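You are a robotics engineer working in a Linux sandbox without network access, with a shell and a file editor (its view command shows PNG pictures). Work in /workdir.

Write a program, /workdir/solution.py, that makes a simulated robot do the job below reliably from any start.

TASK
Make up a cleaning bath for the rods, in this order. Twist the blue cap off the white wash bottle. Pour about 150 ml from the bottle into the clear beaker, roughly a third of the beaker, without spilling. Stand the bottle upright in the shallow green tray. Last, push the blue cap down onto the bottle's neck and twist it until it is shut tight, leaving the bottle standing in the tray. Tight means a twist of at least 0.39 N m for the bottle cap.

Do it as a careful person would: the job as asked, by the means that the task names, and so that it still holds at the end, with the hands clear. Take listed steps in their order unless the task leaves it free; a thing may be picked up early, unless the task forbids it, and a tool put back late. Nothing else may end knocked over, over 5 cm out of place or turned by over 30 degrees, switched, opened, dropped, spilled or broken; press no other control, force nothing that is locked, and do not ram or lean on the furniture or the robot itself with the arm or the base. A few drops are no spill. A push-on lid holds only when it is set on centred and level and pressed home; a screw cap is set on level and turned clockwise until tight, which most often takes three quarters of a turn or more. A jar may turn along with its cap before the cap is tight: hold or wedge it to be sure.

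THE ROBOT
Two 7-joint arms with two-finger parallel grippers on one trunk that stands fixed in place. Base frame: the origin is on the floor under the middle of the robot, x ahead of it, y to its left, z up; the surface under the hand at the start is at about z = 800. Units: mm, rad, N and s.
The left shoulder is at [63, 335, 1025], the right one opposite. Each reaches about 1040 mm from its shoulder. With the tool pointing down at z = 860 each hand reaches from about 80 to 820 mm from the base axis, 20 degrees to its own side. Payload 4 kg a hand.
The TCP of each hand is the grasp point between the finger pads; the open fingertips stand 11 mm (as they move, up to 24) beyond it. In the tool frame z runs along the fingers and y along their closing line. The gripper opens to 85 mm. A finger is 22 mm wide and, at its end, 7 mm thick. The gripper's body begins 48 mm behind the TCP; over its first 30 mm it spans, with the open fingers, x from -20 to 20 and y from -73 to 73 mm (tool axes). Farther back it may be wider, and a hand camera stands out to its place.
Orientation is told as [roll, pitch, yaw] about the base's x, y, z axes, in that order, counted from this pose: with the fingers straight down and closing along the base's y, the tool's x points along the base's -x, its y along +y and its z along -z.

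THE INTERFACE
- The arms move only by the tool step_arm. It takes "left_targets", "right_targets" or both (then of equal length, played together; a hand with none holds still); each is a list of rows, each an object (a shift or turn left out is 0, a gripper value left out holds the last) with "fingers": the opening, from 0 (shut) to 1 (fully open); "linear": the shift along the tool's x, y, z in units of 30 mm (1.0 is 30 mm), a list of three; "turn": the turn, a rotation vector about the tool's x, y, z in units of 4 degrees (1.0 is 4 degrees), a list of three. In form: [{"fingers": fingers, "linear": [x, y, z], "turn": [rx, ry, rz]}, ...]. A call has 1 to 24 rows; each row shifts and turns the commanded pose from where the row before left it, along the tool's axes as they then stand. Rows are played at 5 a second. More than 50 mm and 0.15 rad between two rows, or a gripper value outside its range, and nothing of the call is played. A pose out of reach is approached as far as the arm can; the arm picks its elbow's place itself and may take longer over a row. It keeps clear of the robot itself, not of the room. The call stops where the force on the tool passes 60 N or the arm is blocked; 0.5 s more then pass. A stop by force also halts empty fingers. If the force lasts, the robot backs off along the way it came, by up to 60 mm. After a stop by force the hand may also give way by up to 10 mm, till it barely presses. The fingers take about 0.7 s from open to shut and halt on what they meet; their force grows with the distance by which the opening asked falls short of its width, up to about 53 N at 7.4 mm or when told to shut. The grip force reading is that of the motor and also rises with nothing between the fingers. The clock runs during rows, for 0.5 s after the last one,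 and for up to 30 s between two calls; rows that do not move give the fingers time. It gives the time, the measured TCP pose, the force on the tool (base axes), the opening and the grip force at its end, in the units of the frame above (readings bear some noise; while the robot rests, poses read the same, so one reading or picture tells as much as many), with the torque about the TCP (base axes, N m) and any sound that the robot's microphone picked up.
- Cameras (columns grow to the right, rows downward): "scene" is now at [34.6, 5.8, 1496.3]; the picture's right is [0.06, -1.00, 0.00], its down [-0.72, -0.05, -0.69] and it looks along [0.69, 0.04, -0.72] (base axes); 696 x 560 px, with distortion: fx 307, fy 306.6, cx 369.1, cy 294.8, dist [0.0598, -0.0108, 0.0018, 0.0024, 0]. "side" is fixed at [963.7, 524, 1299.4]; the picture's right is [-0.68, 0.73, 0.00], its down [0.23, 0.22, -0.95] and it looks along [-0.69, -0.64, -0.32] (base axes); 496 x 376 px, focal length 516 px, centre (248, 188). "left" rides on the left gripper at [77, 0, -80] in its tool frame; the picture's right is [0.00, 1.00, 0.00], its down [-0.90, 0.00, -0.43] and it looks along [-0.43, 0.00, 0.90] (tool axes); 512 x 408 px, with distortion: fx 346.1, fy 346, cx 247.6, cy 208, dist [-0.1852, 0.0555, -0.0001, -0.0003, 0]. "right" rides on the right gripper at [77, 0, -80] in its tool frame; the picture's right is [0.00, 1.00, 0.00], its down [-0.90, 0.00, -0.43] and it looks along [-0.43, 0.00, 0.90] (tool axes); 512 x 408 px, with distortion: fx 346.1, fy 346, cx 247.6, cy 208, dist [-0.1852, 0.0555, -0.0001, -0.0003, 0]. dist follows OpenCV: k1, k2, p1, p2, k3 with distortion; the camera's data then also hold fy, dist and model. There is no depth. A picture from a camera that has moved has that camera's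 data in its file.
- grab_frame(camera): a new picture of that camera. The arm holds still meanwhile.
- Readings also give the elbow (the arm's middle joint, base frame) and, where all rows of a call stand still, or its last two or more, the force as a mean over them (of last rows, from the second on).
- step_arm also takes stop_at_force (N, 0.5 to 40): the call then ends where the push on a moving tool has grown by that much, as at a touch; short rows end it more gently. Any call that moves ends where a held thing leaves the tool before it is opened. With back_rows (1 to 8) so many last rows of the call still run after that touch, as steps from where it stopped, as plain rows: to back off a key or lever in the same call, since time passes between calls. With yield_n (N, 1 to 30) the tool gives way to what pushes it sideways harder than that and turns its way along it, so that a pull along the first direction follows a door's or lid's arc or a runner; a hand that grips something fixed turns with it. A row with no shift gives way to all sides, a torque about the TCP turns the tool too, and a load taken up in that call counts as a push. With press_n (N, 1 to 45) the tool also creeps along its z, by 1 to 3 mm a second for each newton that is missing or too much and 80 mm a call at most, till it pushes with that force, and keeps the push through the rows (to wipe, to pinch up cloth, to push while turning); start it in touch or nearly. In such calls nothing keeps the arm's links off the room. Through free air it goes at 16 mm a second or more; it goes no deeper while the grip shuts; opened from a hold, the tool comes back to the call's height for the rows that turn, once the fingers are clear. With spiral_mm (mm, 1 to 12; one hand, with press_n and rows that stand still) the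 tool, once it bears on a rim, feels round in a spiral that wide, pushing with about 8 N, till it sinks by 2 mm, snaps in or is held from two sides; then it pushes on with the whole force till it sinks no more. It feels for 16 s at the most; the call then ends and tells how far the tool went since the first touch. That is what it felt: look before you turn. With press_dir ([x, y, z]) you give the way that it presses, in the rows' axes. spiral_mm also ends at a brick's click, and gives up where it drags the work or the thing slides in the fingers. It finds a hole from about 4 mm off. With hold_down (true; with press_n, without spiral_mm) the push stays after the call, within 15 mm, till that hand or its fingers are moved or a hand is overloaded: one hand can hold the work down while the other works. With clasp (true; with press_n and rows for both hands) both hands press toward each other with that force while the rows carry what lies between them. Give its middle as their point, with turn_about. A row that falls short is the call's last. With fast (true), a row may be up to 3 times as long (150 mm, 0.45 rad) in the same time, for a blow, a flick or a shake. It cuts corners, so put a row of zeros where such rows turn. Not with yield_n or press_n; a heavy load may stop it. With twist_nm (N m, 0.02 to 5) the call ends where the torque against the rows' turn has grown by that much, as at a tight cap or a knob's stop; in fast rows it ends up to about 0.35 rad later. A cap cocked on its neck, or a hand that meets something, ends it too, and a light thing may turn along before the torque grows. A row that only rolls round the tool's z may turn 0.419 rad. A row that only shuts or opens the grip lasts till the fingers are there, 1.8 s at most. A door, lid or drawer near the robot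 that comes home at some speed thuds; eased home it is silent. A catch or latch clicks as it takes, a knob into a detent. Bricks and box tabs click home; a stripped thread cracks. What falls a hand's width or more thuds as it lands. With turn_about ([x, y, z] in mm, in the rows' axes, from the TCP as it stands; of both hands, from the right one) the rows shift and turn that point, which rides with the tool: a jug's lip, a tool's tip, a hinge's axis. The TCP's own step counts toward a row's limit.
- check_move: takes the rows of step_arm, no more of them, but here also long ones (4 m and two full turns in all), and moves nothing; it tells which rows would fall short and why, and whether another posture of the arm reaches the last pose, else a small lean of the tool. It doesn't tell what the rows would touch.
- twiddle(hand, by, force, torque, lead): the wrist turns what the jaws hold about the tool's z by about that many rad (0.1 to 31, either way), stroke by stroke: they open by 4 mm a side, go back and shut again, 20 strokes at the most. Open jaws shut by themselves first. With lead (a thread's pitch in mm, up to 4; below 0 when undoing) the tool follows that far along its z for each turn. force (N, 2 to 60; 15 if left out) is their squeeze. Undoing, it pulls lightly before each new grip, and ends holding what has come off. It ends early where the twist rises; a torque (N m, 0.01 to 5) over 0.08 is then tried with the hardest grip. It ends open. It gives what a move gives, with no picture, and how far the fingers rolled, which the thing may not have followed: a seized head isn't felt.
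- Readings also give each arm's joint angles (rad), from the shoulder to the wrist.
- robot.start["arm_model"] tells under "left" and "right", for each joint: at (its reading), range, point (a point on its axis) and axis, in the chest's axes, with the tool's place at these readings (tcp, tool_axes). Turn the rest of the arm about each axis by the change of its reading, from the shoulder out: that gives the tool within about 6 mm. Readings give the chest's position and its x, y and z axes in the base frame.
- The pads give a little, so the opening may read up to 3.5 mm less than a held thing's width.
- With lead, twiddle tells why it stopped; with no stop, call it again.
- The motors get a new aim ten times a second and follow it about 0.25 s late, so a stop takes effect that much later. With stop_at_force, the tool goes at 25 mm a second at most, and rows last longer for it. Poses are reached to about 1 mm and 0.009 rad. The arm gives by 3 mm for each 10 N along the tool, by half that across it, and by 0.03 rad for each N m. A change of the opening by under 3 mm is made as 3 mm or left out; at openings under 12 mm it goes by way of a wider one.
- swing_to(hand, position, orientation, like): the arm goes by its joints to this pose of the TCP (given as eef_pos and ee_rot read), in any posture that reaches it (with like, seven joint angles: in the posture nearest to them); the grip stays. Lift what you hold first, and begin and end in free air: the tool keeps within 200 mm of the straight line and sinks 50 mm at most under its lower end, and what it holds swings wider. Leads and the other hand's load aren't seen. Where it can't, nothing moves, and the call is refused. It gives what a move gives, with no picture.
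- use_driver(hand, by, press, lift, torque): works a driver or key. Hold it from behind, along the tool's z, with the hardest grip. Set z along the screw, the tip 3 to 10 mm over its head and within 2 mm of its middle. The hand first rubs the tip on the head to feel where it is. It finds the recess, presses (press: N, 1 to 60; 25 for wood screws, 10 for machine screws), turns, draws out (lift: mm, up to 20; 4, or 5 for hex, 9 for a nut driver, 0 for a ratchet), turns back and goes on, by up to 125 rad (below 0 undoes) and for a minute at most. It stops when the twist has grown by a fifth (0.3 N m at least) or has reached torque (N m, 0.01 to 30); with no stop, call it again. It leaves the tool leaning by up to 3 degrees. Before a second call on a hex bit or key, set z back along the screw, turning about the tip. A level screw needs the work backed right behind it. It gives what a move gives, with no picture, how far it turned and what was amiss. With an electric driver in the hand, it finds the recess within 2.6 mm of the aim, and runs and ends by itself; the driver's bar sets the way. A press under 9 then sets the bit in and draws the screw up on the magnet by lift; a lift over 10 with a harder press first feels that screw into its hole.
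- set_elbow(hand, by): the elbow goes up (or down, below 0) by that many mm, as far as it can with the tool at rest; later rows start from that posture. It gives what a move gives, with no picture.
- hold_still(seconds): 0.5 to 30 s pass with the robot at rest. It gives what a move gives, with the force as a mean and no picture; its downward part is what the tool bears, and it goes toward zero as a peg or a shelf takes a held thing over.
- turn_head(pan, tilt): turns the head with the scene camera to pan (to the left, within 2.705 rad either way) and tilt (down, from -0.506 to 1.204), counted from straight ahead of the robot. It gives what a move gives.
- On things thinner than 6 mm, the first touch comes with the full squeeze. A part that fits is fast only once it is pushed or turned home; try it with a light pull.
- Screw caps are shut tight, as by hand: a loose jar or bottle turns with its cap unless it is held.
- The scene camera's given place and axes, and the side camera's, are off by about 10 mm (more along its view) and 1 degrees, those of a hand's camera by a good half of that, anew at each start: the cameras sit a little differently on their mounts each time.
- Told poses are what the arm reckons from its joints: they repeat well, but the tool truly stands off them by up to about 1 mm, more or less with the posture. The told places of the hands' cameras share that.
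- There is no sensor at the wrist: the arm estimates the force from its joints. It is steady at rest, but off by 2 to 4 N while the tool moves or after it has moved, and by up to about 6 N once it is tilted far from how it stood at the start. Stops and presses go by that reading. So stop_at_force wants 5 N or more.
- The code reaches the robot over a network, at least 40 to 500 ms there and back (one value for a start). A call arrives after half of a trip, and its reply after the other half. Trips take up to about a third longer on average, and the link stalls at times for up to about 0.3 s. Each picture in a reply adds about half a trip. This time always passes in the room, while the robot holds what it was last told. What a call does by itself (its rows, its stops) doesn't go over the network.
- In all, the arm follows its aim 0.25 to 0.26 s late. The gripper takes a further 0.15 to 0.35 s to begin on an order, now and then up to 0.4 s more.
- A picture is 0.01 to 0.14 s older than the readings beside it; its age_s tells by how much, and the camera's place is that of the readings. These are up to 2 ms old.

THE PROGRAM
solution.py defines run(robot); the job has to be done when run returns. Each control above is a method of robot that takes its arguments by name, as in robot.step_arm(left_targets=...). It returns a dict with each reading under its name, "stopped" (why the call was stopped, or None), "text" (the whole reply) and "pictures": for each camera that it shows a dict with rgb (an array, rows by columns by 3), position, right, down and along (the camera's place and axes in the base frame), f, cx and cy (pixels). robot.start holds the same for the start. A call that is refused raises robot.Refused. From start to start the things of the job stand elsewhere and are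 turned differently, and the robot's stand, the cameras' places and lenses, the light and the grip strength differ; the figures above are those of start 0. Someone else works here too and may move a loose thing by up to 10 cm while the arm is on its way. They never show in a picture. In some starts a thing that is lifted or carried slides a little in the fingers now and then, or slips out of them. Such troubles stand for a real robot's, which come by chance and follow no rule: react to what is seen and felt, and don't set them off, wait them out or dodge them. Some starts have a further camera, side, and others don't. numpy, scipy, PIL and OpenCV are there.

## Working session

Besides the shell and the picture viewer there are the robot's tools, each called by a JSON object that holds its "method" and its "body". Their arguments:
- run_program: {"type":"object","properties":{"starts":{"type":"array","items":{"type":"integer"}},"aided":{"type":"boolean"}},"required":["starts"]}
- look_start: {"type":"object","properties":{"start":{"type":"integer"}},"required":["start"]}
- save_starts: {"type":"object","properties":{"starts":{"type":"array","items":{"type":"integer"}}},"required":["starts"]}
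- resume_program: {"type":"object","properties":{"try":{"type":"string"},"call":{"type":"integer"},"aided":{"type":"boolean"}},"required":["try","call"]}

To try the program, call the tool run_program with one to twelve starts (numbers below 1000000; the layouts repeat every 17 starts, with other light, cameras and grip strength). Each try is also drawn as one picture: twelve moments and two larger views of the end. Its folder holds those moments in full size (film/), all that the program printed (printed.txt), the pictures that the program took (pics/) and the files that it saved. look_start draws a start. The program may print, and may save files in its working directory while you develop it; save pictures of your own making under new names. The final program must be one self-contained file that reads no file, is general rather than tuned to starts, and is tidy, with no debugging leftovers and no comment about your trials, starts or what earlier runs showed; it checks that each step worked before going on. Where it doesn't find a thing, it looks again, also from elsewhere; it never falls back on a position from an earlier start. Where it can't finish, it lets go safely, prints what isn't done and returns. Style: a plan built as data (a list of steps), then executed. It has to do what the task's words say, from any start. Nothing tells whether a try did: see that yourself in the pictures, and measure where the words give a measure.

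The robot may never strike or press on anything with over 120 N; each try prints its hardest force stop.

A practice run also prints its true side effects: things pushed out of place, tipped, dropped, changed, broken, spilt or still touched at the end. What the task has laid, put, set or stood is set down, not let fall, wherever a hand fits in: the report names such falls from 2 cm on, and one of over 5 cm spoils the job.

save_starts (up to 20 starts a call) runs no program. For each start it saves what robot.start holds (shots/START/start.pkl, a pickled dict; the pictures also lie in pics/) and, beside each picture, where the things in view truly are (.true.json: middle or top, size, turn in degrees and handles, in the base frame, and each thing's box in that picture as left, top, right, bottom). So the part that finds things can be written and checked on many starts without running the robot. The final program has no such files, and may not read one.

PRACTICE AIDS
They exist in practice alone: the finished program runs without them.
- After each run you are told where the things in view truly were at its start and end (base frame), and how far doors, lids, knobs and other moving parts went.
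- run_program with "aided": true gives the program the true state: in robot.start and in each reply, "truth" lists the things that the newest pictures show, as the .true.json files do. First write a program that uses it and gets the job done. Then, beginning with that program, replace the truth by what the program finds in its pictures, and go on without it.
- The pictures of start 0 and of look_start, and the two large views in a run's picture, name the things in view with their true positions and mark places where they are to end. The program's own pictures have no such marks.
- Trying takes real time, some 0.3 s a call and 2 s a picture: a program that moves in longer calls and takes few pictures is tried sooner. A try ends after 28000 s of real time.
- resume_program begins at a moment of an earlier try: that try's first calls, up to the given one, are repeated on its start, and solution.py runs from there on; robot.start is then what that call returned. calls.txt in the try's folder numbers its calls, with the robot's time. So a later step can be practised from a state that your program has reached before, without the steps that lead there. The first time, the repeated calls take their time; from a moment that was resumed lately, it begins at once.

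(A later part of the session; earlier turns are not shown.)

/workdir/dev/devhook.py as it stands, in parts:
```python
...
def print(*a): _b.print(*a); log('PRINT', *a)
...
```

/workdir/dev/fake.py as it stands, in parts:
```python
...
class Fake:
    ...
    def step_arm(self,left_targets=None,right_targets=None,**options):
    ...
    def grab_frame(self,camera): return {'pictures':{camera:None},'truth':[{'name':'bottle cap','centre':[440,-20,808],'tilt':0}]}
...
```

View /workdir/pics/m.png

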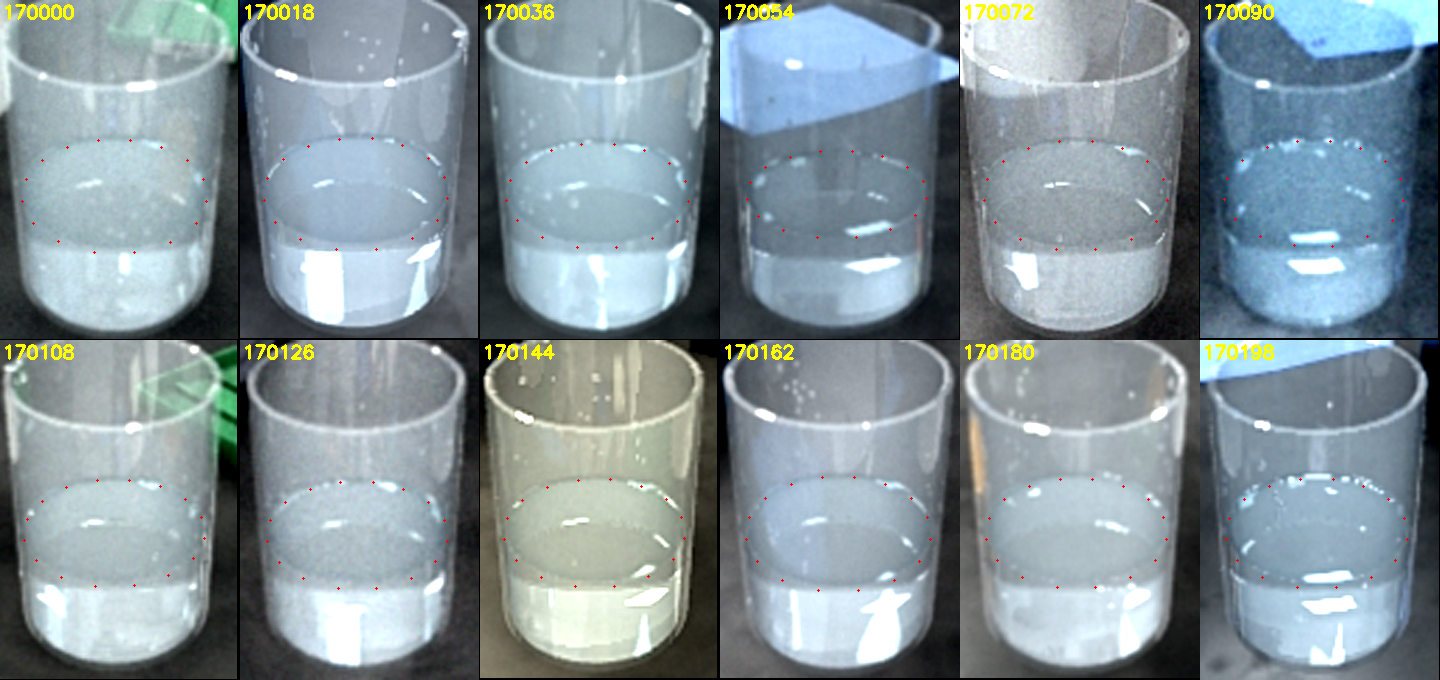

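{"method": "run_program", "body": {"starts": [340012,340030,340048,340066,340084,271828,314159,161803,577215,693147,141421,866025], "aided": false}}

```text
start 340012: the program ran to its end; ended at 463 s after 219 calls; force stops 0; side effects: none; picture: runs/032_start340012/film.png
truly, at the start (base frame, mm): tool wash bottle middle [629.0, -154.0, 894.0], turned 175.0 degrees; cleaning beaker middle [685.0, 138.0, 855.0], turned -93.0 degrees; green rod tray top [342.0, -149.0, 804.0], turned -172.0 degrees; felt oiling block middle [340.0, 195.0, 812.0], turned -165.0 degrees; oil felt tin middle [330.0, 75.0, 808.0], turned 180.0 degrees; bottle cap middle [629.0, -154.0, 983.0], turned 175.0 degrees; carbide rod blank middle [385.0, -376.0, 894.0], turned 180.0 degrees; carbide rod blank middle [385.0, -418.0, 894.0], turned -110.0 degrees; carbide rod blank middle [469.0, -377.0, 894.0], turned 180.0 degrees; bench brush middle [567.0, 397.0, 822.0], turned -160.0 degrees; green rod tray middle [342.0, -149.0, 808.0], turned -172.0 degrees; carbide rod blank middle [385.0, -460.0, 894.0], turned -40.0 degrees; ruby tipped master pin middle [325.0, -450.0, 852.0], turned 180.0 degrees; aluminium rod pallet middle [432.0, -419.0, 833.0], turned 180.0 degrees; rubber stamp middle [350.0, 450.0, 839.0], turned -100.0 degrees
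truly, at the end (base frame, mm): tool wash bottle middle [344.0, -154.0, 903.0], turned 150.0 degrees; cleaning beaker middle [685.0, 138.0, 855.0], turned -93.0 degrees; green rod tray top [342.0, -149.0, 804.0], turned -172.0 degrees; bottle cap middle [344.0, -154.0, 992.0], turned -132.0 degrees; green rod tray middle [342.0, -149.0, 808.0], turned -172.0 degrees; carbide rod blank middle [385.0, -376.0, 894.0], turned 180.0 degrees; oil felt tin middle [330.0, 75.0, 808.0], turned 180.0 degrees; carbide rod blank middle [385.0, -418.0, 894.0], turned -110.0 degrees; carbide rod blank middle [469.0, -377.0, 894.0], turned 180.0 degrees; carbide rod blank middle [385.0, -460.0, 894.0], turned -40.0 degrees; ruby tipped master pin middle [325.0, -450.0, 852.0], turned 180.0 degrees; aluminium rod pallet middle [432.0, -419.0, 833.0], turned 180.0 degrees; felt oiling block middle [340.0, 195.0, 812.0], turned -165.0 degrees; master pin stand middle [325.0, -450.0, 820.0], turned 180.0 degrees
truly, parts that move: station power selector turns from 0 (shut) to 60 (open) degrees: 60 at the start, 60 to 60 on the way, 60 at the end; ink pad lid turns from 0 (shut) to 180 (open) degrees: 180 at the start, 180 to 180 on the way, 180 at the end; demagnetiser lid turns from 0 (shut) to 105 (open) degrees: -0 at the start, -0 to -0 on the way, -0 at the end; reset button slides from 0 (shut) to 4 (open) mm: -0 at the start, -0 to -0 on the way, -0 at the end; demag button slides from 0 (shut) to 4 (open) mm: -0 at the start, -0 to -0 on the way, -0 at the end; stop button slides from 0 (shut) to 4 (open) mm: -0 at the start, -0 to -0 on the way, -0 at the end; blow button slides from 0 (shut) to 4 (open) mm: -0 at the start, -0 to -0 on the way, -0 at the end
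Setback in 'lay the cap aside': the right arm was stopped: stopped in row 9 (right hand): the held thing left the tool; the commanded pose is now the measured one
Done, with about 153 ml in the beaker.

start 340030: the program ran to its end; ended at 336 s after 184 calls; force stops 0; side effects: none; picture: runs/032_start340030/film.png
truly, at the start (base frame, mm): tool wash bottle middle [571.0, -189.0, 894.0], turned -16.0 degrees; cleaning beaker middle [670.0, 70.0, 855.0], turned 24.0 degrees; green rod tray top [406.0, -41.0, 804.0], turned 100.0 degrees; bottle cap middle [571.0, -189.0, 983.0], turned -16.0 degrees; carbide rod blank middle [335.0, -376.0, 894.0], turned 180.0 degrees; oil felt tin middle [312.0, 180.0, 808.0], turned 180.0 degrees; carbide rod blank middle [419.0, -376.0, 894.0], turned 180.0 degrees; carbide rod blank middle [335.0, -418.0, 894.0], turned -110.0 degrees; green rod tray middle [406.0, -41.0, 808.0], turned 100.0 degrees; carbide rod blank middle [335.0, -460.0, 894.0], turned -40.0 degrees; felt oiling block middle [322.0, 300.0, 812.0], turned -165.0 degrees; aluminium rod pallet middle [382.0, -418.0, 833.0], turned 180.0 degrees; ruby tipped master pin middle [275.0, -450.0, 852.0], turned 180.0 degrees
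truly, at the end (base frame, mm): tool wash bottle middle [407.0, -40.0, 903.0], turned -30.0 degrees; cleaning beaker middle [670.0, 70.0, 855.0], turned 24.0 degrees; green rod tray top [406.0, -41.0, 804.0], turned 100.0 degrees; bottle cap middle [407.0, -40.0, 993.0], turned -161.0 degrees; carbide rod blank middle [419.0, -376.0, 894.0], turned 180.0 degrees; carbide rod blank middle [335.0, -376.0, 894.0], turned 180.0 degrees; green rod tray middle [406.0, -41.0, 808.0], turned 100.0 degrees; carbide rod blank middle [335.0, -418.0, 894.0], turned -110.0 degrees; carbide rod blank middle [335.0, -460.0, 894.0], turned -40.0 degrees; aluminium rod pallet middle [382.0, -418.0, 833.0], turned 180.0 degrees; oil felt tin middle [312.0, 180.0, 808.0], turned 180.0 degrees; ruby tipped master pin middle [275.0, -450.0, 852.0], turned 180.0 degrees; master pin stand middle [275.0, -450.0, 820.0], turned 180.0 degrees; felt oiling block middle [322.0, 300.0, 812.0], turned -165.0 degrees; steel setting block middle [682.0, -232.0, 811.0], turned 180.0 degrees
truly, parts that move: station power selector turns from 0 (shut) to 60 (open) degrees: 60 at the start, 60 to 60 on the way, 60 at the end; demag button slides from 0 (shut) to 4 (open) mm: -0 at the start, -0 to -0 on the way, -0 at the end; demagnetiser lid turns from 0 (shut) to 105 (open) degrees: -0 at the start, -0 to -0 on the way, -0 at the end; reset button slides from 0 (shut) to 4 (open) mm: -0 at the start, -0 to -0 on the way, -0 at the end; station emergency stop slides from 0 (shut) to 6 (open) mm: 0 at the start, 0 to 0 on the way, 0 at the end; stop button slides from 0 (shut) to 4 (open) mm: -0 at the start, -0 to -0 on the way, -0 at the end; blow button slides from 0 (shut) to 4 (open) mm: -0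 at the start, -0 to -0 on the way, -0 at the end
Done, with about 158 ml in the beaker.

start 340048: the program ran to its end; ended at 354 s after 183 calls; force stops 0; side effects: none; picture: runs/032_start340048/film.png
truly, at the start (base frame, mm): tool wash bottle middle [487.0, -134.0, 894.0], turned -127.0 degrees; cleaning beaker middle [388.0, 190.0, 855.0], turned -4.0 degrees; green rod tray top [324.0, -80.0, 804.0], turned -26.0 degrees; bottle cap middle [487.0, -134.0, 983.0], turned -127.0 degrees; carbide rod blank middle [419.0, -326.0, 894.0], turned -180.0 degrees; carbide rod blank middle [335.0, -326.0, 894.0], turned -180.0 degrees; carbide rod blank middle [335.0, -368.0, 894.0], turned -110.0 degrees; carbide rod blank middle [335.0, -410.0, 894.0], turned -40.0 degrees; aluminium rod pallet middle [382.0, -368.0, 833.0], turned -180.0 degrees; ruby tipped master pin middle [275.0, -400.0, 852.0], turned -180.0 degrees; green rod tray middle [324.0, -80.0, 808.0], turned -26.0 degrees; master pin stand middle [275.0, -400.0, 820.0], turned -180.0 degrees; oil felt tin middle [280.0, 126.0, 808.0], turned -180.0 degrees; felt oiling block middle [290.0, 246.0, 812.0], turned -165.0 degrees; steel setting block middle [682.0, -182.0, 811.0], turned -180.0 degrees
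truly, at the end (base frame, mm): tool wash bottle middle [324.0, -80.0, 903.0], turned -151.0 degrees; cleaning beaker middle [388.0, 190.0, 855.0], turned -4.0 degrees; green rod tray top [324.0, -80.0, 804.0], turned -26.0 degrees; bottle cap middle [324.0, -80.0, 992.0], turned -140.0 degrees; carbide rod blank middle [335.0, -326.0, 894.0], turned -180.0 degrees; carbide rod blank middle [335.0, -368.0, 894.0], turned -110.0 degrees; green rod tray middle [324.0, -80.0, 808.0], turned -26.0 degrees; carbide rod blank middle [335.0, -410.0, 894.0], turned -40.0 degrees; carbide rod blank middle [419.0, -326.0, 894.0], turned -180.0 degrees; ruby tipped master pin middle [275.0, -400.0, 852.0], turned -180.0 degrees; aluminium rod pallet middle [382.0, -368.0, 833.0], turned -180.0 degrees; oil felt tin middle [280.0, 126.0, 808.0], turned -180.0 degrees; master pin stand middle [275.0, -400.0, 820.0], turned -180.0 degrees; felt oiling block middle [290.0, 246.0, 812.0], turned -165.0 degrees
truly, parts that move: station power selector turns from 0 (shut) to 60 (open) degrees: 60 at the start, 60 to 60 on the way, 60 at the end; demag button slides from 0 (shut) to 4 (open) mm: -0 at the start, -0 to -0 on the way, -0 at the end; reset button slides from 0 (shut) to 4 (open) mm: -0 at the start, -0 to -0 on the way, -0 at the end; demagnetiser lid turns from 0 (shut) to 105 (open) degrees: -0 at the start, -0 to -0 on the way, -0 at the end
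Done, with about 158 ml in the beaker.

start 340066: the program ran to its end; ended at 364 s after 185 calls; force stops 0; side effects: none; picture: runs/032_start340066/film.png
truly, at the start (base frame, mm): tool wash bottle middle [559.0, 14.0, 894.0], turned -83.0 degrees; cleaning beaker middle [675.0, 23.0, 855.0], turned 116.0 degrees; green rod tray top [367.0, -202.0, 804.0], turned -95.0 degrees; bottle cap middle [559.0, 14.0, 983.0], turned -83.0 degrees; carbide rod blank middle [385.0, -426.0, 894.0], turned 180.0 degrees; felt oiling block middle [467.0, 250.0, 812.0], turned -165.0 degrees; oil felt tin middle [457.0, 130.0, 808.0], turned 180.0 degrees; carbide rod blank middle [469.0, -427.0, 894.0], turned 180.0 degrees; carbide rod blank middle [385.0, -468.0, 894.0], turned -110.0 degrees; green rod tray middle [367.0, -202.0, 808.0], turned -95.0 degrees; bench brush middle [567.0, 347.0, 822.0], turned -160.0 degrees; rubber stamp middle [350.0, 400.0, 839.0], turned -100.0 degrees; carbide rod blank middle [385.0, -510.0, 894.0], turned -40.0 degrees; aluminium rod pallet middle [432.0, -469.0, 833.0], turned 180.0 degrees; ruby tipped master pin middle [325.0, -500.0, 852.0], turned 180.0 degrees
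truly, at the end (base frame, mm): tool wash bottle middle [368.0, -204.0, 903.0], turned -117.0 degrees; cleaning beaker middle [675.0, 23.0, 855.0], turned 116.0 degrees; green rod tray top [367.0, -202.0, 804.0], turned -95.0 degrees; bottle cap middle [368.0, -204.0, 992.0], turned 109.0 degrees; green rod tray middle [367.0, -202.0, 808.0], turned -95.0 degrees; carbide rod blank middle [385.0, -426.0, 894.0], turned 180.0 degrees; carbide rod blank middle [469.0, -427.0, 894.0], turned 180.0 degrees; carbide rod blank middle [385.0, -468.0, 894.0], turned -110.0 degrees; ruby tipped master pin middle [325.0, -500.0, 852.0], turned 180.0 degrees; carbide rod blank middle [385.0, -510.0, 894.0], turned -40.0 degrees; oil felt tin middle [457.0, 130.0, 808.0], turned 180.0 degrees; aluminium rod pallet middle [432.0, -469.0, 833.0], turned 180.0 degrees; master pin stand middle [325.0, -500.0, 820.0], turned 180.0 degrees
truly, parts that move: ink pad lid turns from 0 (shut) to 180 (open) degrees: 180 at the start, 180 to 180 on the way, 180 at the end; station power selector turns from 0 (shut) to 60 (open) degrees: 60 at the start, 60 to 60 on the way, 60 at the end; demag button slides from 0 (shut) to 4 (open) mm: -0 at the start, -0 to -0 on the way, -0 at the end; reset button slides from 0 (shut) to 4 (open) mm: -0 at the start, -0 to -0 on the way, -0 at the end; stop button slides from 0 (shut) to 4 (open) mm: -0 at the start, -0 to -0 on the way, -0 at the end; blow button slides from 0 (shut) to 4 (open) mm: -0 at the start, -0 to -0 on the way, -0 at the end; demagnetiser lid turns from 0 (shut) to 105 (open) degrees: -0 at the start, -0 to -0 on the way, -0 at the end
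Done, with about 156 ml in the beaker.

start 340084: the program ran to its end; ended at 446 s after 204 calls; force stops 0; side effects: none; picture: runs/032_start340084/film.png
truly, at the start (base frame, mm): tool wash bottle middle [728.0, -99.0, 894.0], turned 175.0 degrees; cleaning beaker middle [626.0, 108.0, 855.0], turned -48.0 degrees; green rod tray top [530.0, -162.0, 804.0], turned -162.0 degrees; oil felt tin middle [456.0, 130.0, 808.0], turned 180.0 degrees; felt oiling block middle [466.0, 250.0, 812.0], turned -165.0 degrees; carbide rod blank middle [335.0, -426.0, 894.0], turned 180.0 degrees; carbide rod blank middle [419.0, -426.0, 894.0], turned 180.0 degrees; bench brush middle [517.0, 347.0, 822.0], turned -160.0 degrees; carbide rod blank middle [335.0, -468.0, 894.0], turned -110.0 degrees
truly, at the end (base frame, mm): tool wash bottle middle [532.0, -164.0, 903.0], turned 161.0 degrees; cleaning beaker middle [626.0, 108.0, 855.0], turned -48.0 degrees; green rod tray top [530.0, -162.0, 804.0], turned -162.0 degrees; bottle cap middle [532.0, -164.0, 992.0], turned 42.0 degrees; carbide rod blank middle [419.0, -426.0, 894.0], turned 180.0 degrees; carbide rod blank middle [335.0, -426.0, 894.0], turned 180.0 degrees; carbide rod blank middle [335.0, -468.0, 894.0], turned -110.0 degrees; green rod tray middle [530.0, -162.0, 808.0], turned -162.0 degrees; carbide rod blank middle [335.0, -510.0, 894.0], turned -40.0 degrees; aluminium rod pallet middle [382.0, -468.0, 833.0], turned 180.0 degrees; ruby tipped master pin middle [275.0, -500.0, 852.0], turned 180.0 degrees; steel setting block middle [682.0, -282.0, 811.0], turned 180.0 degrees; master pin stand middle [275.0, -500.0, 820.0], turned 180.0 degrees; oil felt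 tin middle [456.0, 130.0, 808.0], turned 180.0 degrees
truly, parts that move: station power selector turns from 0 (shut) to 60 (open) degrees: 60 at the start, 60 to 60 on the way, 60 at the end; ink pad lid turns from 0 (shut) to 180 (open) degrees: 180 at the start, 180 to 180 on the way, 180 at the end; reset button slides from 0 (shut) to 4 (open) mm: -0 at the start, -0 to -0 on the way, -0 at the end; demagnetiser lid turns from 0 (shut) to 105 (open) degrees: -0 at the start, -0 to -0 on the way, -0 at the end; demag button slides from 0 (shut) to 4 (open) mm: -0 at the start, -0 to -0 on the way, -0 at the end; blow button slides from 0 (shut) to 4 (open) mm: -0 at the start, -0 to -0 on the way, -0 at the end; stop button slides from 0 (shut) to 4 (open) mm: -0 at the start, -0 to -0 on the way, -0 at the end; station emergency stop slides from 0 (shut) to 6 (open) mm: 0 at the start, 0 to 0 on the way, 0 at the end
Done, with about 149 ml in the beaker.

start 271828: the program ran to its end; ended at 357 s after 184 calls; force stops 0; side effects: none; picture: runs/032_start271828/film.png
truly, at the start (base frame, mm): tool wash bottle middle [559.0, 14.0, 894.0], turned -83.0 degrees; cleaning beaker middle [675.0, 23.0, 855.0], turned 116.0 degrees; green rod tray top [367.0, -202.0, 804.0], turned -95.0 degrees; bottle cap middle [559.0, 14.0, 983.0], turned -83.0 degrees; green rod tray middle [367.0, -202.0, 808.0], turned -95.0 degrees; carbide rod blank middle [385.0, -426.0, 894.0], turned 180.0 degrees; oil felt tin middle [457.0, 130.0, 808.0], turned 180.0 degrees; felt oiling block middle [467.0, 250.0, 812.0], turned -165.0 degrees; carbide rod blank middle [469.0, -427.0, 894.0], turned 180.0 degrees; carbide rod blank middle [385.0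, -468.0, 894.0], turned -110.0 degrees; rubber stamp middle [350.0, 400.0, 839.0], turned -100.0 degrees
truly, at the end (base frame, mm): tool wash bottle middle [367.0, -201.0, 903.0], turned -119.0 degrees; cleaning beaker middle [675.0, 23.0, 855.0], turned 116.0 degrees; green rod tray top [367.0, -202.0, 804.0], turned -95.0 degrees; bottle cap middle [367.0, -201.0, 992.0], turned 114.0 degrees; green rod tray middle [367.0, -202.0, 808.0], turned -95.0 degrees; carbide rod blank middle [385.0, -426.0, 894.0], turned 180.0 degrees; carbide rod blank middle [469.0, -427.0, 894.0], turned 180.0 degrees; carbide rod blank middle [385.0, -468.0, 894.0], turned -110.0 degrees; ruby tipped master pin middle [325.0, -500.0, 852.0], turned 180.0 degrees; oil felt tin middle [457.0, 130.0, 808.0], turned 180.0 degrees; carbide rod blank middle [385.0, -510.0, 894.0], turned -40.0 degrees; aluminium rod pallet middle [432.0, -469.0, 833.0], turned 180.0 degrees; master pin stand middle [325.0, -500.0, 820.0], turned 180.0 degrees
truly, parts that move: ink pad lid turns from 0 (shut) to 180 (open) degrees: 180 at the start, 180 to 180 on the way, 180 at the end; station power selector turns from 0 (shut) to 60 (open) degrees: 60 at the start, 60 to 60 on the way, 60 at the end; demag button slides from 0 (shut) to 4 (open) mm: -0 at the start, -0 to -0 on the way, -0 at the end; reset button slides from 0 (shut) to 4 (open) mm: -0 at the start, -0 to -0 on the way, -0 at the end; stop button slides from 0 (shut) to 4 (open) mm: -0 at the start, -0 to -0 on the way, -0 at the end; blow button slides from 0 (shut) to 4 (open) mm: -0 at the start, -0 to -0 on the way, -0 at the end; demagnetiser lid turns from 0 (shut) to 105 (open) degrees: -0 at the start, -0 to -0 on the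 way, -0 at the end
Done, with about 155 ml in the beaker.

start 314159: the program ran to its end; ended at 418 s after 206 calls; force stops 0; side effects: none; picture: runs/032_start314159/film.png
truly, at the start (base frame, mm): tool wash bottle middle [728.0, -99.0, 894.0], turned 175.0 degrees; cleaning beaker middle [626.0, 108.0, 855.0], turned -48.0 degrees; green rod tray top [530.0, -162.0, 804.0], turned -162.0 degrees; oil felt tin middle [456.0, 130.0, 808.0], turned 180.0 degrees; felt oiling block middle [466.0, 250.0, 812.0], turned -165.0 degrees; carbide rod blank middle [419.0, -426.0, 894.0], turned 180.0 degrees; carbide rod blank middle [335.0, -426.0, 894.0], turned 180.0 degrees; bench brush middle [517.0, 347.0, 822.0], turned -160.0 degrees; carbide rod blank middle [335.0, -468.0, 894.0], turned -110.0 degrees; carbide rod blank middle [335.0, -510.0, 894.0], turned -40.0 degrees; rubber stamp middle [300.0, 400.0, 839.0], turned -100.0 degrees; aluminium rod pallet middle [382.0, -468.0, 833.0], turned 180.0 degrees; green rod tray middle [530.0, -162.0, 808.0], turned -162.0 degrees; ruby tipped master pin middle [275.0, -500.0, 852.0], turned 180.0 degrees; bottle cap middle [728.0, -99.0, 983.0], turned 175.0 degrees; wiping cloth middle [708.0, 291.0, 801.0], its own corners [[784.0, 386.0, 802.0], [619.0, 368.0, 801.0], [634.0, 202.0, 801.0], [800.0, 220.0, 801.0]], 100% lying open
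truly, at the end (base frame, mm): tool wash bottle middle [533.0, -165.0, 903.0], turned 159.0 degrees; cleaning beaker middle [626.0, 108.0, 855.0], turned -48.0 degrees; green rod tray top [530.0, -162.0, 804.0], turned -162.0 degrees; bottle cap middle [533.0, -165.0, 992.0], turned 42.0 degrees; carbide rod blank middle [419.0, -426.0, 894.0], turned 180.0 degrees; carbide rod blank middle [335.0, -426.0, 894.0], turned 180.0 degrees; carbide rod blank middle [335.0, -468.0, 894.0], turned -110.0 degrees; green rod tray middle [530.0, -162.0, 808.0], turned -162.0 degrees; carbide rod blank middle [335.0, -510.0, 894.0], turned -40.0 degrees; aluminium rod pallet middle [382.0, -468.0, 833.0], turned 180.0 degrees; ruby tipped master pin middle [275.0, -500.0, 852.0], turned 180.0 degrees; steel setting block middle [682.0, -282.0, 811.0], turned 180.0 degrees; master pin stand middle [275.0, -500.0, 820.0], turned 180.0 degrees; oil felt tin middle [456.0, 130.0, 808.0], turned 180.0 degrees
truly, parts that move: station power selector turns from 0 (shut) to 60 (open) degrees: 60 at the start, 60 to 60 on the way, 60 at the end; ink pad lid turns from 0 (shut) to 180 (open) degrees: 180 at the start, 180 to 180 on the way, 180 at the end; reset button slides from 0 (shut) to 4 (open) mm: -0 at the start, -0 to -0 on the way, -0 at the end; demagnetiser lid turns from 0 (shut) to 105 (open) degrees: -0 at the start, -0 to -0 on the way, -0 at the end; demag button slides from 0 (shut) to 4 (open) mm: -0 at the start, -0 to -0 on the way, -0 at the end; stop button slides from 0 (shut) to 4 (open) mm: -0 at the start, -0 to -0 on the way, -0 at the end; blow button slides from 0 (shut) to 4 (open) mm: -0 at the start, -0 to -0 on the way, -0 at the end; station emergency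 stop slides from 0 (shut) to 6 (open) mm: 0 at the start, 0 to 0 on the way, 0 at the end
Done, with about 152 ml in the beaker.

start 161803: the program ran to its end; ended at 336 s after 182 calls; force stops 0; side effects: none; picture: runs/032_start161803/film.png
truly, at the start (base frame, mm): tool wash bottle middle [487.0, -134.0, 894.0], turned -127.0 degrees; cleaning beaker middle [388.0, 190.0, 855.0], turned -4.0 degrees; green rod tray top [324.0, -80.0, 804.0], turned -26.0 degrees; bottle cap middle [487.0, -134.0, 983.0], turned -127.0 degrees; carbide rod blank middle [419.0, -326.0, 894.0], turned -180.0 degrees; carbide rod blank middle [335.0, -326.0, 894.0], turned -180.0 degrees; carbide rod blank middle [335.0, -368.0, 894.0], turned -110.0 degrees; carbide rod blank middle [335.0, -410.0, 894.0], turned -40.0 degrees; aluminium rod pallet middle [382.0, -368.0, 833.0], turned -180.0 degrees; green rod tray middle [324.0, -80.0, 808.0], turned -26.0 degrees; oil felt tin middle [280.0, 126.0, 808.0], turned -180.0 degrees; ruby tipped master pin middle [275.0, -400.0, 852.0], turned -180.0 degrees; felt oiling block middle [290.0, 246.0, 812.0], turned -165.0 degrees; master pin stand middle [275.0, -400.0, 820.0], turned -180.0 degrees; steel setting block middle [682.0, -182.0, 811.0], turned -180.0 degrees; bench brush middle [517.0, 447.0, 822.0], turned -160.0 degrees
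truly, at the end (base frame, mm): tool wash bottle middle [323.0, -81.0, 903.0], turned -154.0 degrees; cleaning beaker middle [388.0, 190.0, 855.0], turned -4.0 degrees; green rod tray top [324.0, -80.0, 804.0], turned -26.0 degrees; bottle cap middle [323.0, -81.0, 992.0], turned -170.0 degrees; carbide rod blank middle [335.0, -326.0, 894.0], turned -180.0 degrees; carbide rod blank middle [335.0, -368.0, 894.0], turned -110.0 degrees; green rod tray middle [324.0, -80.0, 808.0], turned -26.0 degrees; carbide rod blank middle [335.0, -410.0, 894.0], turned -40.0 degrees; carbide rod blank middle [419.0, -326.0, 894.0], turned -180.0 degrees; ruby tipped master pin middle [275.0, -400.0, 852.0], turned -180.0 degrees; oil felt tin middle [280.0, 126.0, 808.0], turned -180.0 degrees; aluminium rod pallet middle [382.0, -368.0, 833.0], turned -180.0 degrees; master pin stand middle [275.0, -400.0, 820.0], turned -180.0 degrees; felt oiling block middle [290.0, 246.0, 812.0], turned -165.0 degrees
truly, parts that move: station power selector turns from 0 (shut) to 60 (open) degrees: 60 at the start, 60 to 60 on the way, 60 at the end; demag button slides from 0 (shut) to 4 (open) mm: -0 at the start, -0 to -0 on the way, -0 at the end; reset button slides from 0 (shut) to 4 (open) mm: -0 at the start, -0 to -0 on the way, -0 at the end; demagnetiser lid turns from 0 (shut) to 105 (open) degrees: -0 at the start, -0 to -0 on the way, -0 at the end
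Done, with about 151 ml in the beaker.

start 577215: the program ran to its end; ended at 329 s after 182 calls; force stops 0; side effects: none; picture: runs/032_start577215/film.png
truly, at the start (base frame, mm): tool wash bottle middle [487.0, -134.0, 894.0], turned -127.0 degrees; cleaning beaker middle [388.0, 190.0, 855.0], turned -4.0 degrees; green rod tray top [324.0, -80.0, 804.0], turned -26.0 degrees; bottle cap middle [487.0, -134.0, 983.0], turned -127.0 degrees; carbide rod blank middle [335.0, -326.0, 894.0], turned 180.0 degrees; oil felt tin middle [280.0, 126.0, 808.0], turned 180.0 degrees; carbide rod blank middle [419.0, -326.0, 894.0], turned 180.0 degrees; carbide rod blank middle [335.0, -368.0, 894.0], turned -110.0 degrees; felt oiling block middle [290.0, 246.0, 812.0], turned -165.0 degrees; carbide rod blank middle [335.0, -410.0, 894.0], turned -40.0 degrees; green rod tray middle [324.0, -80.0, 808.0], turned -26.0 degrees; aluminium rod pallet middle [382.0, -368.0, 833.0], turned 180.0 degrees; ruby tipped master pin middle [275.0, -400.0, 852.0], turned 180.0 degrees
truly, at the end (base frame, mm): tool wash bottle middle [326.0, -82.0, 903.0], turned -153.0 degrees; cleaning beaker middle [388.0, 190.0, 855.0], turned -4.0 degrees; green rod tray top [324.0, -80.0, 804.0], turned -26.0 degrees; bottle cap middle [326.0, -82.0, 992.0], turned -140.0 degrees; carbide rod blank middle [335.0, -326.0, 894.0], turned 180.0 degrees; carbide rod blank middle [335.0, -368.0, 894.0], turned -110.0 degrees; green rod tray middle [324.0, -80.0, 808.0], turned -26.0 degrees; carbide rod blank middle [335.0, -410.0, 894.0], turned -40.0 degrees; carbide rod blank middle [419.0, -326.0, 894.0], turned 180.0 degrees; ruby tipped master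 pin middle [275.0, -400.0, 852.0], turned 180.0 degrees; aluminium rod pallet middle [382.0, -368.0, 833.0], turned 180.0 degrees; oil felt tin middle [280.0, 126.0, 808.0], turned 180.0 degrees; master pin stand middle [275.0, -400.0, 820.0], turned 180.0 degrees; felt oiling block middle [290.0, 246.0, 812.0], turned -165.0 degrees
truly, parts that move: station power selector turns from 0 (shut) to 60 (open) degrees: 60 at the start, 60 to 60 on the way, 60 at the end; demag button slides from 0 (shut) to 4 (open) mm: -0 at the start, -0 to -0 on the way, -0 at the end; reset button slides from 0 (shut) to 4 (open) mm: -0 at the start, -0 to -0 on the way, -0 at the end; demagnetiser lid turns from 0 (shut) to 105 (open) degrees: -0 at the start, -0 to -0 on the way, -0 at the end; stop button slides from 0 (shut) to 4 (open) mm: -0 at the start, -0 to -0 on the way, -0 at the end
Done, with about 161 ml in the beaker.

start 693147: the program ran to its end; ended at 369 s after 197 calls; force stops 0; side effects: none; picture: runs/032_start693147/film.png
truly, at the start (base frame, mm): tool wash bottle middle [527.0, -92.0, 894.0], turned 88.0 degrees; cleaning beaker middle [403.0, 30.0, 855.0], turned 76.0 degrees; green rod tray top [351.0, -143.0, 804.0], turned -37.0 degrees; bottle cap middle [527.0, -92.0, 983.0], turned 88.0 degrees; carbide rod blank middle [369.0, -376.0, 894.0], turned -180.0 degrees; carbide rod blank middle [285.0, -376.0, 894.0], turned -180.0 degrees; carbide rod blank middle [285.0, -418.0, 894.0], turned -110.0 degrees; carbide rod blank middle [285.0, -460.0, 894.0], turned -40.0 degrees; green rod tray middle [351.0, -143.0, 808.0], turned -37.0 degrees; aluminium rod pallet middle [332.0, -418.0, 833.0], turned -180.0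 degrees; felt oiling block middle [240.0, 201.0, 812.0], turned -165.0 degrees; oil felt tin middle [230.0, 81.0, 808.0], turned -180.0 degrees; ruby tipped master pin middle [225.0, -450.0, 852.0], turned -180.0 degrees; steel setting block middle [632.0, -232.0, 811.0], turned -180.0 degrees; master pin stand middle [225.0, -450.0, 820.0], turned -180.0 degrees; bench brush middle [467.0, 397.0, 822.0], turned -160.0 degrees
truly, at the end (base frame, mm): tool wash bottle middle [353.0, -142.0, 903.0], turned 134.0 degrees; cleaning beaker middle [403.0, 30.0, 855.0], turned 76.0 degrees; green rod tray top [351.0, -143.0, 804.0], turned -37.0 degrees; bottle cap middle [353.0, -142.0, 992.0], turned 150.0 degrees; carbide rod blank middle [369.0, -376.0, 894.0], turned -180.0 degrees; carbide rod blank middle [285.0, -376.0, 894.0], turned -180.0 degrees; green rod tray middle [351.0, -143.0, 808.0], turned -37.0 degrees; carbide rod blank middle [285.0, -418.0, 894.0], turned -110.0 degrees; aluminium rod pallet middle [332.0, -418.0, 833.0], turned -180.0 degrees; carbide rod blank middle [285.0, -460.0, 894.0], turned -40.0 degrees; steel setting block middle [632.0, -232.0, 811.0], turned -180.0 degrees; ruby tipped master pin middle [225.0, -450.0, 852.0], turned -180.0 degrees; master pin stand middle [225.0, -450.0, 820.0], turned -180.0 degrees; oil felt tin middle [230.0, 81.0, 808.0], turned -180.0 degrees
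truly, parts that move: station power selector turns from 0 (shut) to 60 (open) degrees: 60 at the start, 60 to 60 on the way, 60 at the end; demag button slides from 0 (shut) to 4 (open) mm: -0 at the start, -0 to -0 on the way, -0 at the end; reset button slides from 0 (shut) to 4 (open) mm: -0 at the start, -0 to -0 on the way, -0 at the end; blow button slides from 0 (shut) to 4 (open) mm: -0 at the start, -0 to -0 on the way, -0 at the end; demagnetiser lid turns from 0 (shut) to 105 (open) degrees: -0 at the start, -0 to -0 on the way, -0 at the end; station emergency stop slides from 0 (shut) to 6 (open) mm: 0 at the start, 0 to 0 on the way, 0 at the end; ink pad lid turns from 0 (shut) to 180 (open) degrees: 180 at the start, 180 to 180 on the way, 180 at the end; stop button slides from 0 (shut) to 4 (open) mm: -0 at the start, -0 to -0 on the way, -0 at the end
Done, with about 160 ml in the beaker.

start 141421: the program ran to its end; ended at 335 s after 187 calls; force stops 0; side effects: none; picture: runs/032_start141421/film.png
truly, at the start (base frame, mm): tool wash bottle middle [559.0, 14.0, 894.0], turned -83.0 degrees; cleaning beaker middle [675.0, 23.0, 855.0], turned 116.0 degrees; green rod tray top [367.0, -202.0, 804.0], turned -95.0 degrees; bottle cap middle [559.0, 14.0, 983.0], turned -83.0 degrees; oil felt tin middle [457.0, 130.0, 808.0], turned 180.0 degrees; felt oiling block middle [467.0, 250.0, 812.0], turned -165.0 degrees; bench brush middle [567.0, 347.0, 822.0], turned -160.0 degrees; rubber stamp middle [350.0, 400.0, 839.0], turned -100.0 degrees; green rod tray middle [367.0, -202.0, 808.0], turned -95.0 degrees; carbide rod blank middle [385.0, -426.0, 894.0], turned 180.0 degrees; carbide rod blank middle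 [469.0, -427.0, 894.0], turned 180.0 degrees
truly, at the end (base frame, mm): tool wash bottle middle [368.0, -203.0, 903.0], turned -114.0 degrees; cleaning beaker middle [675.0, 23.0, 855.0], turned 116.0 degrees; green rod tray top [367.0, -202.0, 804.0], turned -95.0 degrees; bottle cap middle [368.0, -203.0, 992.0], turned 38.0 degrees; green rod tray middle [367.0, -202.0, 808.0], turned -95.0 degrees; carbide rod blank middle [385.0, -426.0, 894.0], turned 180.0 degrees; carbide rod blank middle [469.0, -427.0, 894.0], turned 180.0 degrees; carbide rod blank middle [385.0, -468.0, 894.0], turned -110.0 degrees; ruby tipped master pin middle [325.0, -500.0, 852.0], turned 180.0 degrees; carbide rod blank middle [385.0, -510.0, 894.0], turned -40.0 degrees; oil felt tin middle [457.0, 130.0, 808.0], turned 180.0 degrees; aluminium rod pallet middle [432.0, -469.0, 833.0], turned 180.0 degrees; master pin stand middle [325.0, -500.0, 820.0], turned 180.0 degrees
truly, parts that move: ink pad lid turns from 0 (shut) to 180 (open) degrees: 180 at the start, 180 to 180 on the way, 180 at the end; station power selector turns from 0 (shut) to 60 (open) degrees: 60 at the start, 60 to 60 on the way, 60 at the end; demag button slides from 0 (shut) to 4 (open) mm: -0 at the start, -0 to -0 on the way, -0 at the end; reset button slides from 0 (shut) to 4 (open) mm: -0 at the start, -0 to -0 on the way, -0 at the end; stop button slides from 0 (shut) to 4 (open) mm: -0 at the start, -0 to -0 on the way, -0 at the end; blow button slides from 0 (shut) to 4 (open) mm: -0 at the start, -0 to -0 on the way, -0 at the end; demagnetiser lid turns from 0 (shut) to 105 (open) degrees: -0 at the start, -0 to -0 on the way, -0 at the end
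Done, with about 161 ml in the beaker.

start 866025: the program ran to its end; ended at 362 s after 200 calls; force stops 0; side effects: none; picture: runs/032_start866025/film.png
truly, at the start (base frame, mm): tool wash bottle middle [601.0, 1.0, 894.0], turned 66.0 degrees; cleaning beaker middle [738.0, 41.0, 855.0], turned -74.0 degrees; green rod tray top [559.0, -173.0, 804.0], turned -73.0 degrees; bottle cap middle [601.0, 1.0, 983.0], turned 66.0 degrees; carbide rod blank middle [385.0, -376.0, 894.0], turned 180.0 degrees; carbide rod blank middle [469.0, -377.0, 894.0], turned 180.0 degrees; oil felt tin middle [516.0, 180.0, 808.0], turned 180.0 degrees; carbide rod blank middle [385.0, -418.0, 894.0], turned -110.0 degrees; felt oiling block middle [526.0, 300.0, 812.0], turned -165.0 degrees; carbide rod blank middle [385.0, -460.0, 894.0], turned -40.0 degrees; green rod tray middle [559.0, -173.0, 808.0], turned -73.0 degrees; aluminium rod pallet middle [432.0, -419.0, 833.0], turned 180.0 degrees
truly, at the end (base frame, mm): tool wash bottle middle [561.0, -178.0, 903.0], turned 44.0 degrees; cleaning beaker middle [738.0, 41.0, 855.0], turned -74.0 degrees; green rod tray top [559.0, -173.0, 804.0], turned -73.0 degrees; bottle cap middle [561.0, -178.0, 992.0], turned -28.0 degrees; carbide rod blank middle [385.0, -376.0, 894.0], turned 180.0 degrees; carbide rod blank middle [469.0, -377.0, 894.0], turned 180.0 degrees; carbide rod blank middle [385.0, -418.0, 894.0], turned -110.0 degrees; carbide rod blank middle [385.0, -460.0, 894.0], turned -40.0 degrees; green rod tray middle [559.0, -173.0, 808.0], turned -73.0 degrees; aluminium rod pallet middle [432.0, -419.0, 833.0], turned 180.0 degrees; ruby tipped master pin middle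 [325.0, -450.0, 852.0], turned 180.0 degrees; steel setting block middle [732.0, -232.0, 811.0], turned 180.0 degrees; master pin stand middle [325.0, -450.0, 820.0], turned 180.0 degrees; oil felt tin middle [516.0, 180.0, 808.0], turned 180.0 degrees
truly, parts that move: station power selector turns from 0 (shut) to 60 (open) degrees: 60 at the start, 60 to 60 on the way, 60 at the end; reset button slides from 0 (shut) to 4 (open) mm: -0 at the start, -0 to -0 on the way, -0 at the end; demag button slides from 0 (shut) to 4 (open) mm: -0 at the start, -0 to -0 on the way, -0 at the end; demagnetiser lid turns from 0 (shut) to 105 (open) degrees: -0 at the start, -0 to -0 on the way, -0 at the end; stop button slides from 0 (shut) to 4 (open) mm: -0 at the start, -0 to -0 on the way, -0 at the end; blow button slides from 0 (shut) to 4 (open) mm: -0 at the start, -0 to -0 on the way, -0 at the end
Done, with about 148 ml in the beaker.
```

```bash
cd /workdir/dev; python3 t_lv6.py 032; for r in ../runs/03[12]_*; do echo $(basename $r) $(grep -B1 twiddle $r/calls.txt | awk '$4=="twiddle"{printf "%.1f ", $2-p} {p=$2}'); done; tail -22 ../runs/032_start340030/calls.txt | tr '\n' ';'
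```

```text
032_start141421 81 81 [676.94  26.11 800.  ] 0.62 [675.0, 23.0, 855.0] Done, with about 161 ml in the beaker.
032_start161803 81 81 [388.76 191.   800.  ] 0.8 [388.0, 190.0, 855.0] Done, with about 151 ml in the beaker.
032_start271828 81 81 [677.14  26.92 800.  ] 0.75 [675.0, 23.0, 855.0] Done, with about 155 ml in the beaker.
032_start314159 90 90 [629.11 110.27 800.  ] 0.56 [626.0, 108.0, 855.0] Done, with about 152 ml in the beaker.
032_start340012 92 92 [687.79 143.95 800.  ] 0.52 [685.0, 138.0, 855.0] Done, with about 153 ml in the beaker.
032_start340030 81 81 [673.05  71.94 800.  ] 0.77 [670.0, 70.0, 855.0] Done, with about 158 ml in the beaker.
032_start340048 81 81 [390.26 192.24 800.  ] 0.74 [388.0, 190.0, 855.0] Done, with about 158 ml in the beaker.
032_start340066 81 81 [675.72  25.92 800.  ] 0.76 [675.0, 23.0, 855.0] Done, with about 156 ml in the beaker.
032_start340084 88 88 [627.85 109.73 800.  ] 0.56 [626.0, 108.0, 855.0] Done, with about 149 ml in the beaker.
032_start577215 81 81 [390.41 191.37 800.  ] 0.82 [388.0, 190.0, 855.0] Done, with about 161 ml in the beaker.
032_start693147 88 88 [403.29  28.83 800.  ] 0.77 [403.0, 30.0, 855.0] Done, with about 160 ml in the beaker.
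032_start866025 88 88 [739.33  45.25 800.  ] 0.65 [738.0, 41.0, 855.0] Done, with about 148 ml in the beaker.
031_start170000 49.4 15.8
031_start170018 48.4 15.7
031_start170036 49.0 16.0
031_start170054 37.9 25.8
031_start170072 48.9 18.0
031_start170090 21.8 26.4
031_start170108 48.4 17.0
031_start170126 36.2 16.3
031_start170144 31.9 15.8
031_start170162 48.9 15.6
031_start170180 21.2 26.0
031_start170198 38.2 25.6
032_start141421 20.5 26.0
032_start161803 21.7 25.6
032_start271828 20.3 25.6
032_start314159 21.3 16.1
032_start340012 37.8 25.7
032_start340030 21.5 15.6
032_start340048 21.5 25.7
032_start340066 20.6 25.9
032_start340084 21.2 16.2
032_start577215 21.4 26.2
032_start693147 48.5 16.8
032_start866025 37.7 25.8
163 295.0 s step_arm;164 296.6 s step_arm;165 297.9 s step_arm;166 300.1 s step_arm;167 300.2 s grab_frame;168 301.5 s step_arm;169 302.3 s step_arm;170 302.4 s grab_frame;171 303.7 s step_arm;172 319.3 s twiddle;173 320.7 s step_arm;174 323.5 s step_arm;175 323.6 s grab_frame;176 325.7 s step_arm;177 328.2 s step_arm;178 330.2 s step_arm;179 332.4 s step_arm;180 332.6 s grab_frame;181 332.9 s grab_frame;182 335.6 s step_arm;183 335.8 s grab_frame;184 336.0 s grab_frame;
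```

View /workdir/pics/m.png

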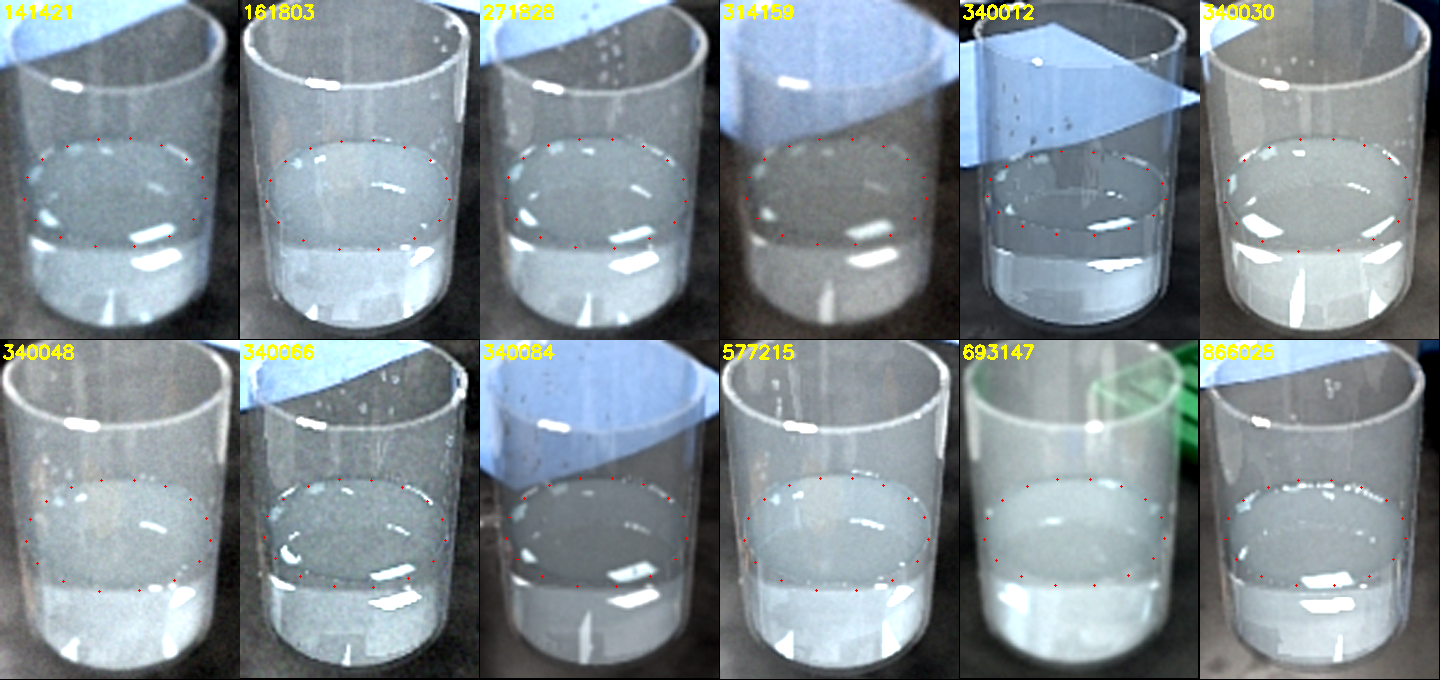

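View /workdir/runs/032_start340012/film.png

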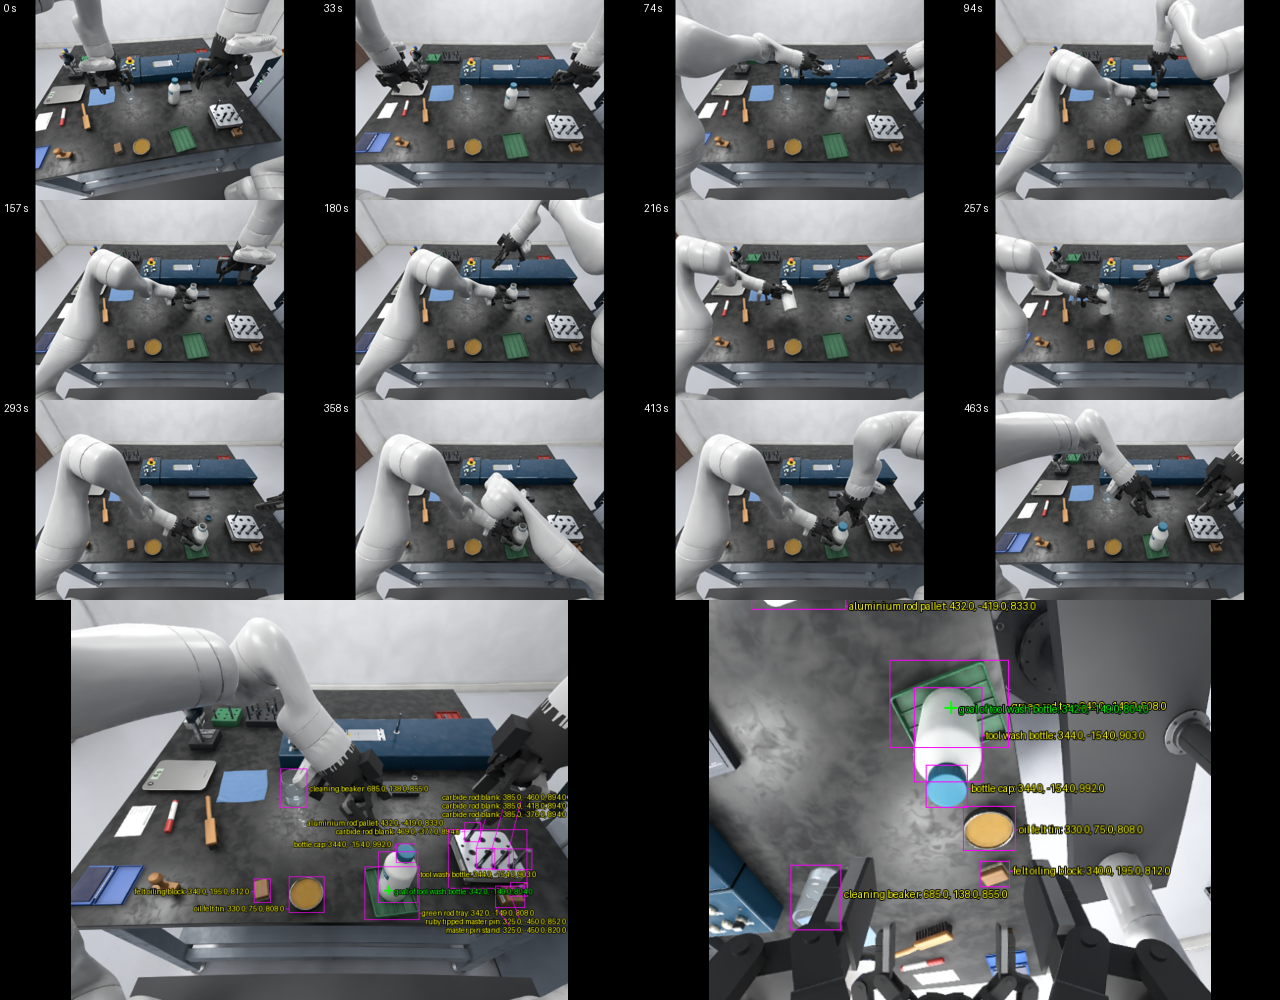

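```bash
cd /workdir; cmp solution.py dev/final_v2.py && cat > solution.py <<'E'
import numpy as np
def run(robot):
    s = robot.start
    print(s.get("text", "")[:900])
    hand = max(("left", "right"), key=lambda h: s[h + "_eef_pos"][2])
    def show(tag, r):
        print(tag, hand, "pos", r[hand + "_eef_pos"], "q7", r[hand + "_joint angles"][6], "open", r[hand + "_opening"], "Tz", r[hand + "_torque"][2], r.get("stopped"))
    show("start", s)
    show("back", robot.step_arm(**{hand + "_targets": [{"turn": [0, 0, -2]}] * 4 + [{}] * 2}))
    show("shut", robot.step_arm(**{hand + "_targets": [{"fingers": 0}, {}, {}, {}]}))
    for k in range(8):
        r = robot.step_arm(**{hand + "_targets": [{"turn": [0, 0, 0.25]}, {}, {}, {}]})
        show(f"+{k + 1} deg", r)
        if abs(r[hand + "_torque"][2]) > 0.6:
            break
    robot.step_arm(**{hand + "_targets": [{"fingers": 0.7}, {}, {}]})
    robot.grab_frame(camera="scene")
E
```

```text
(no output)
```

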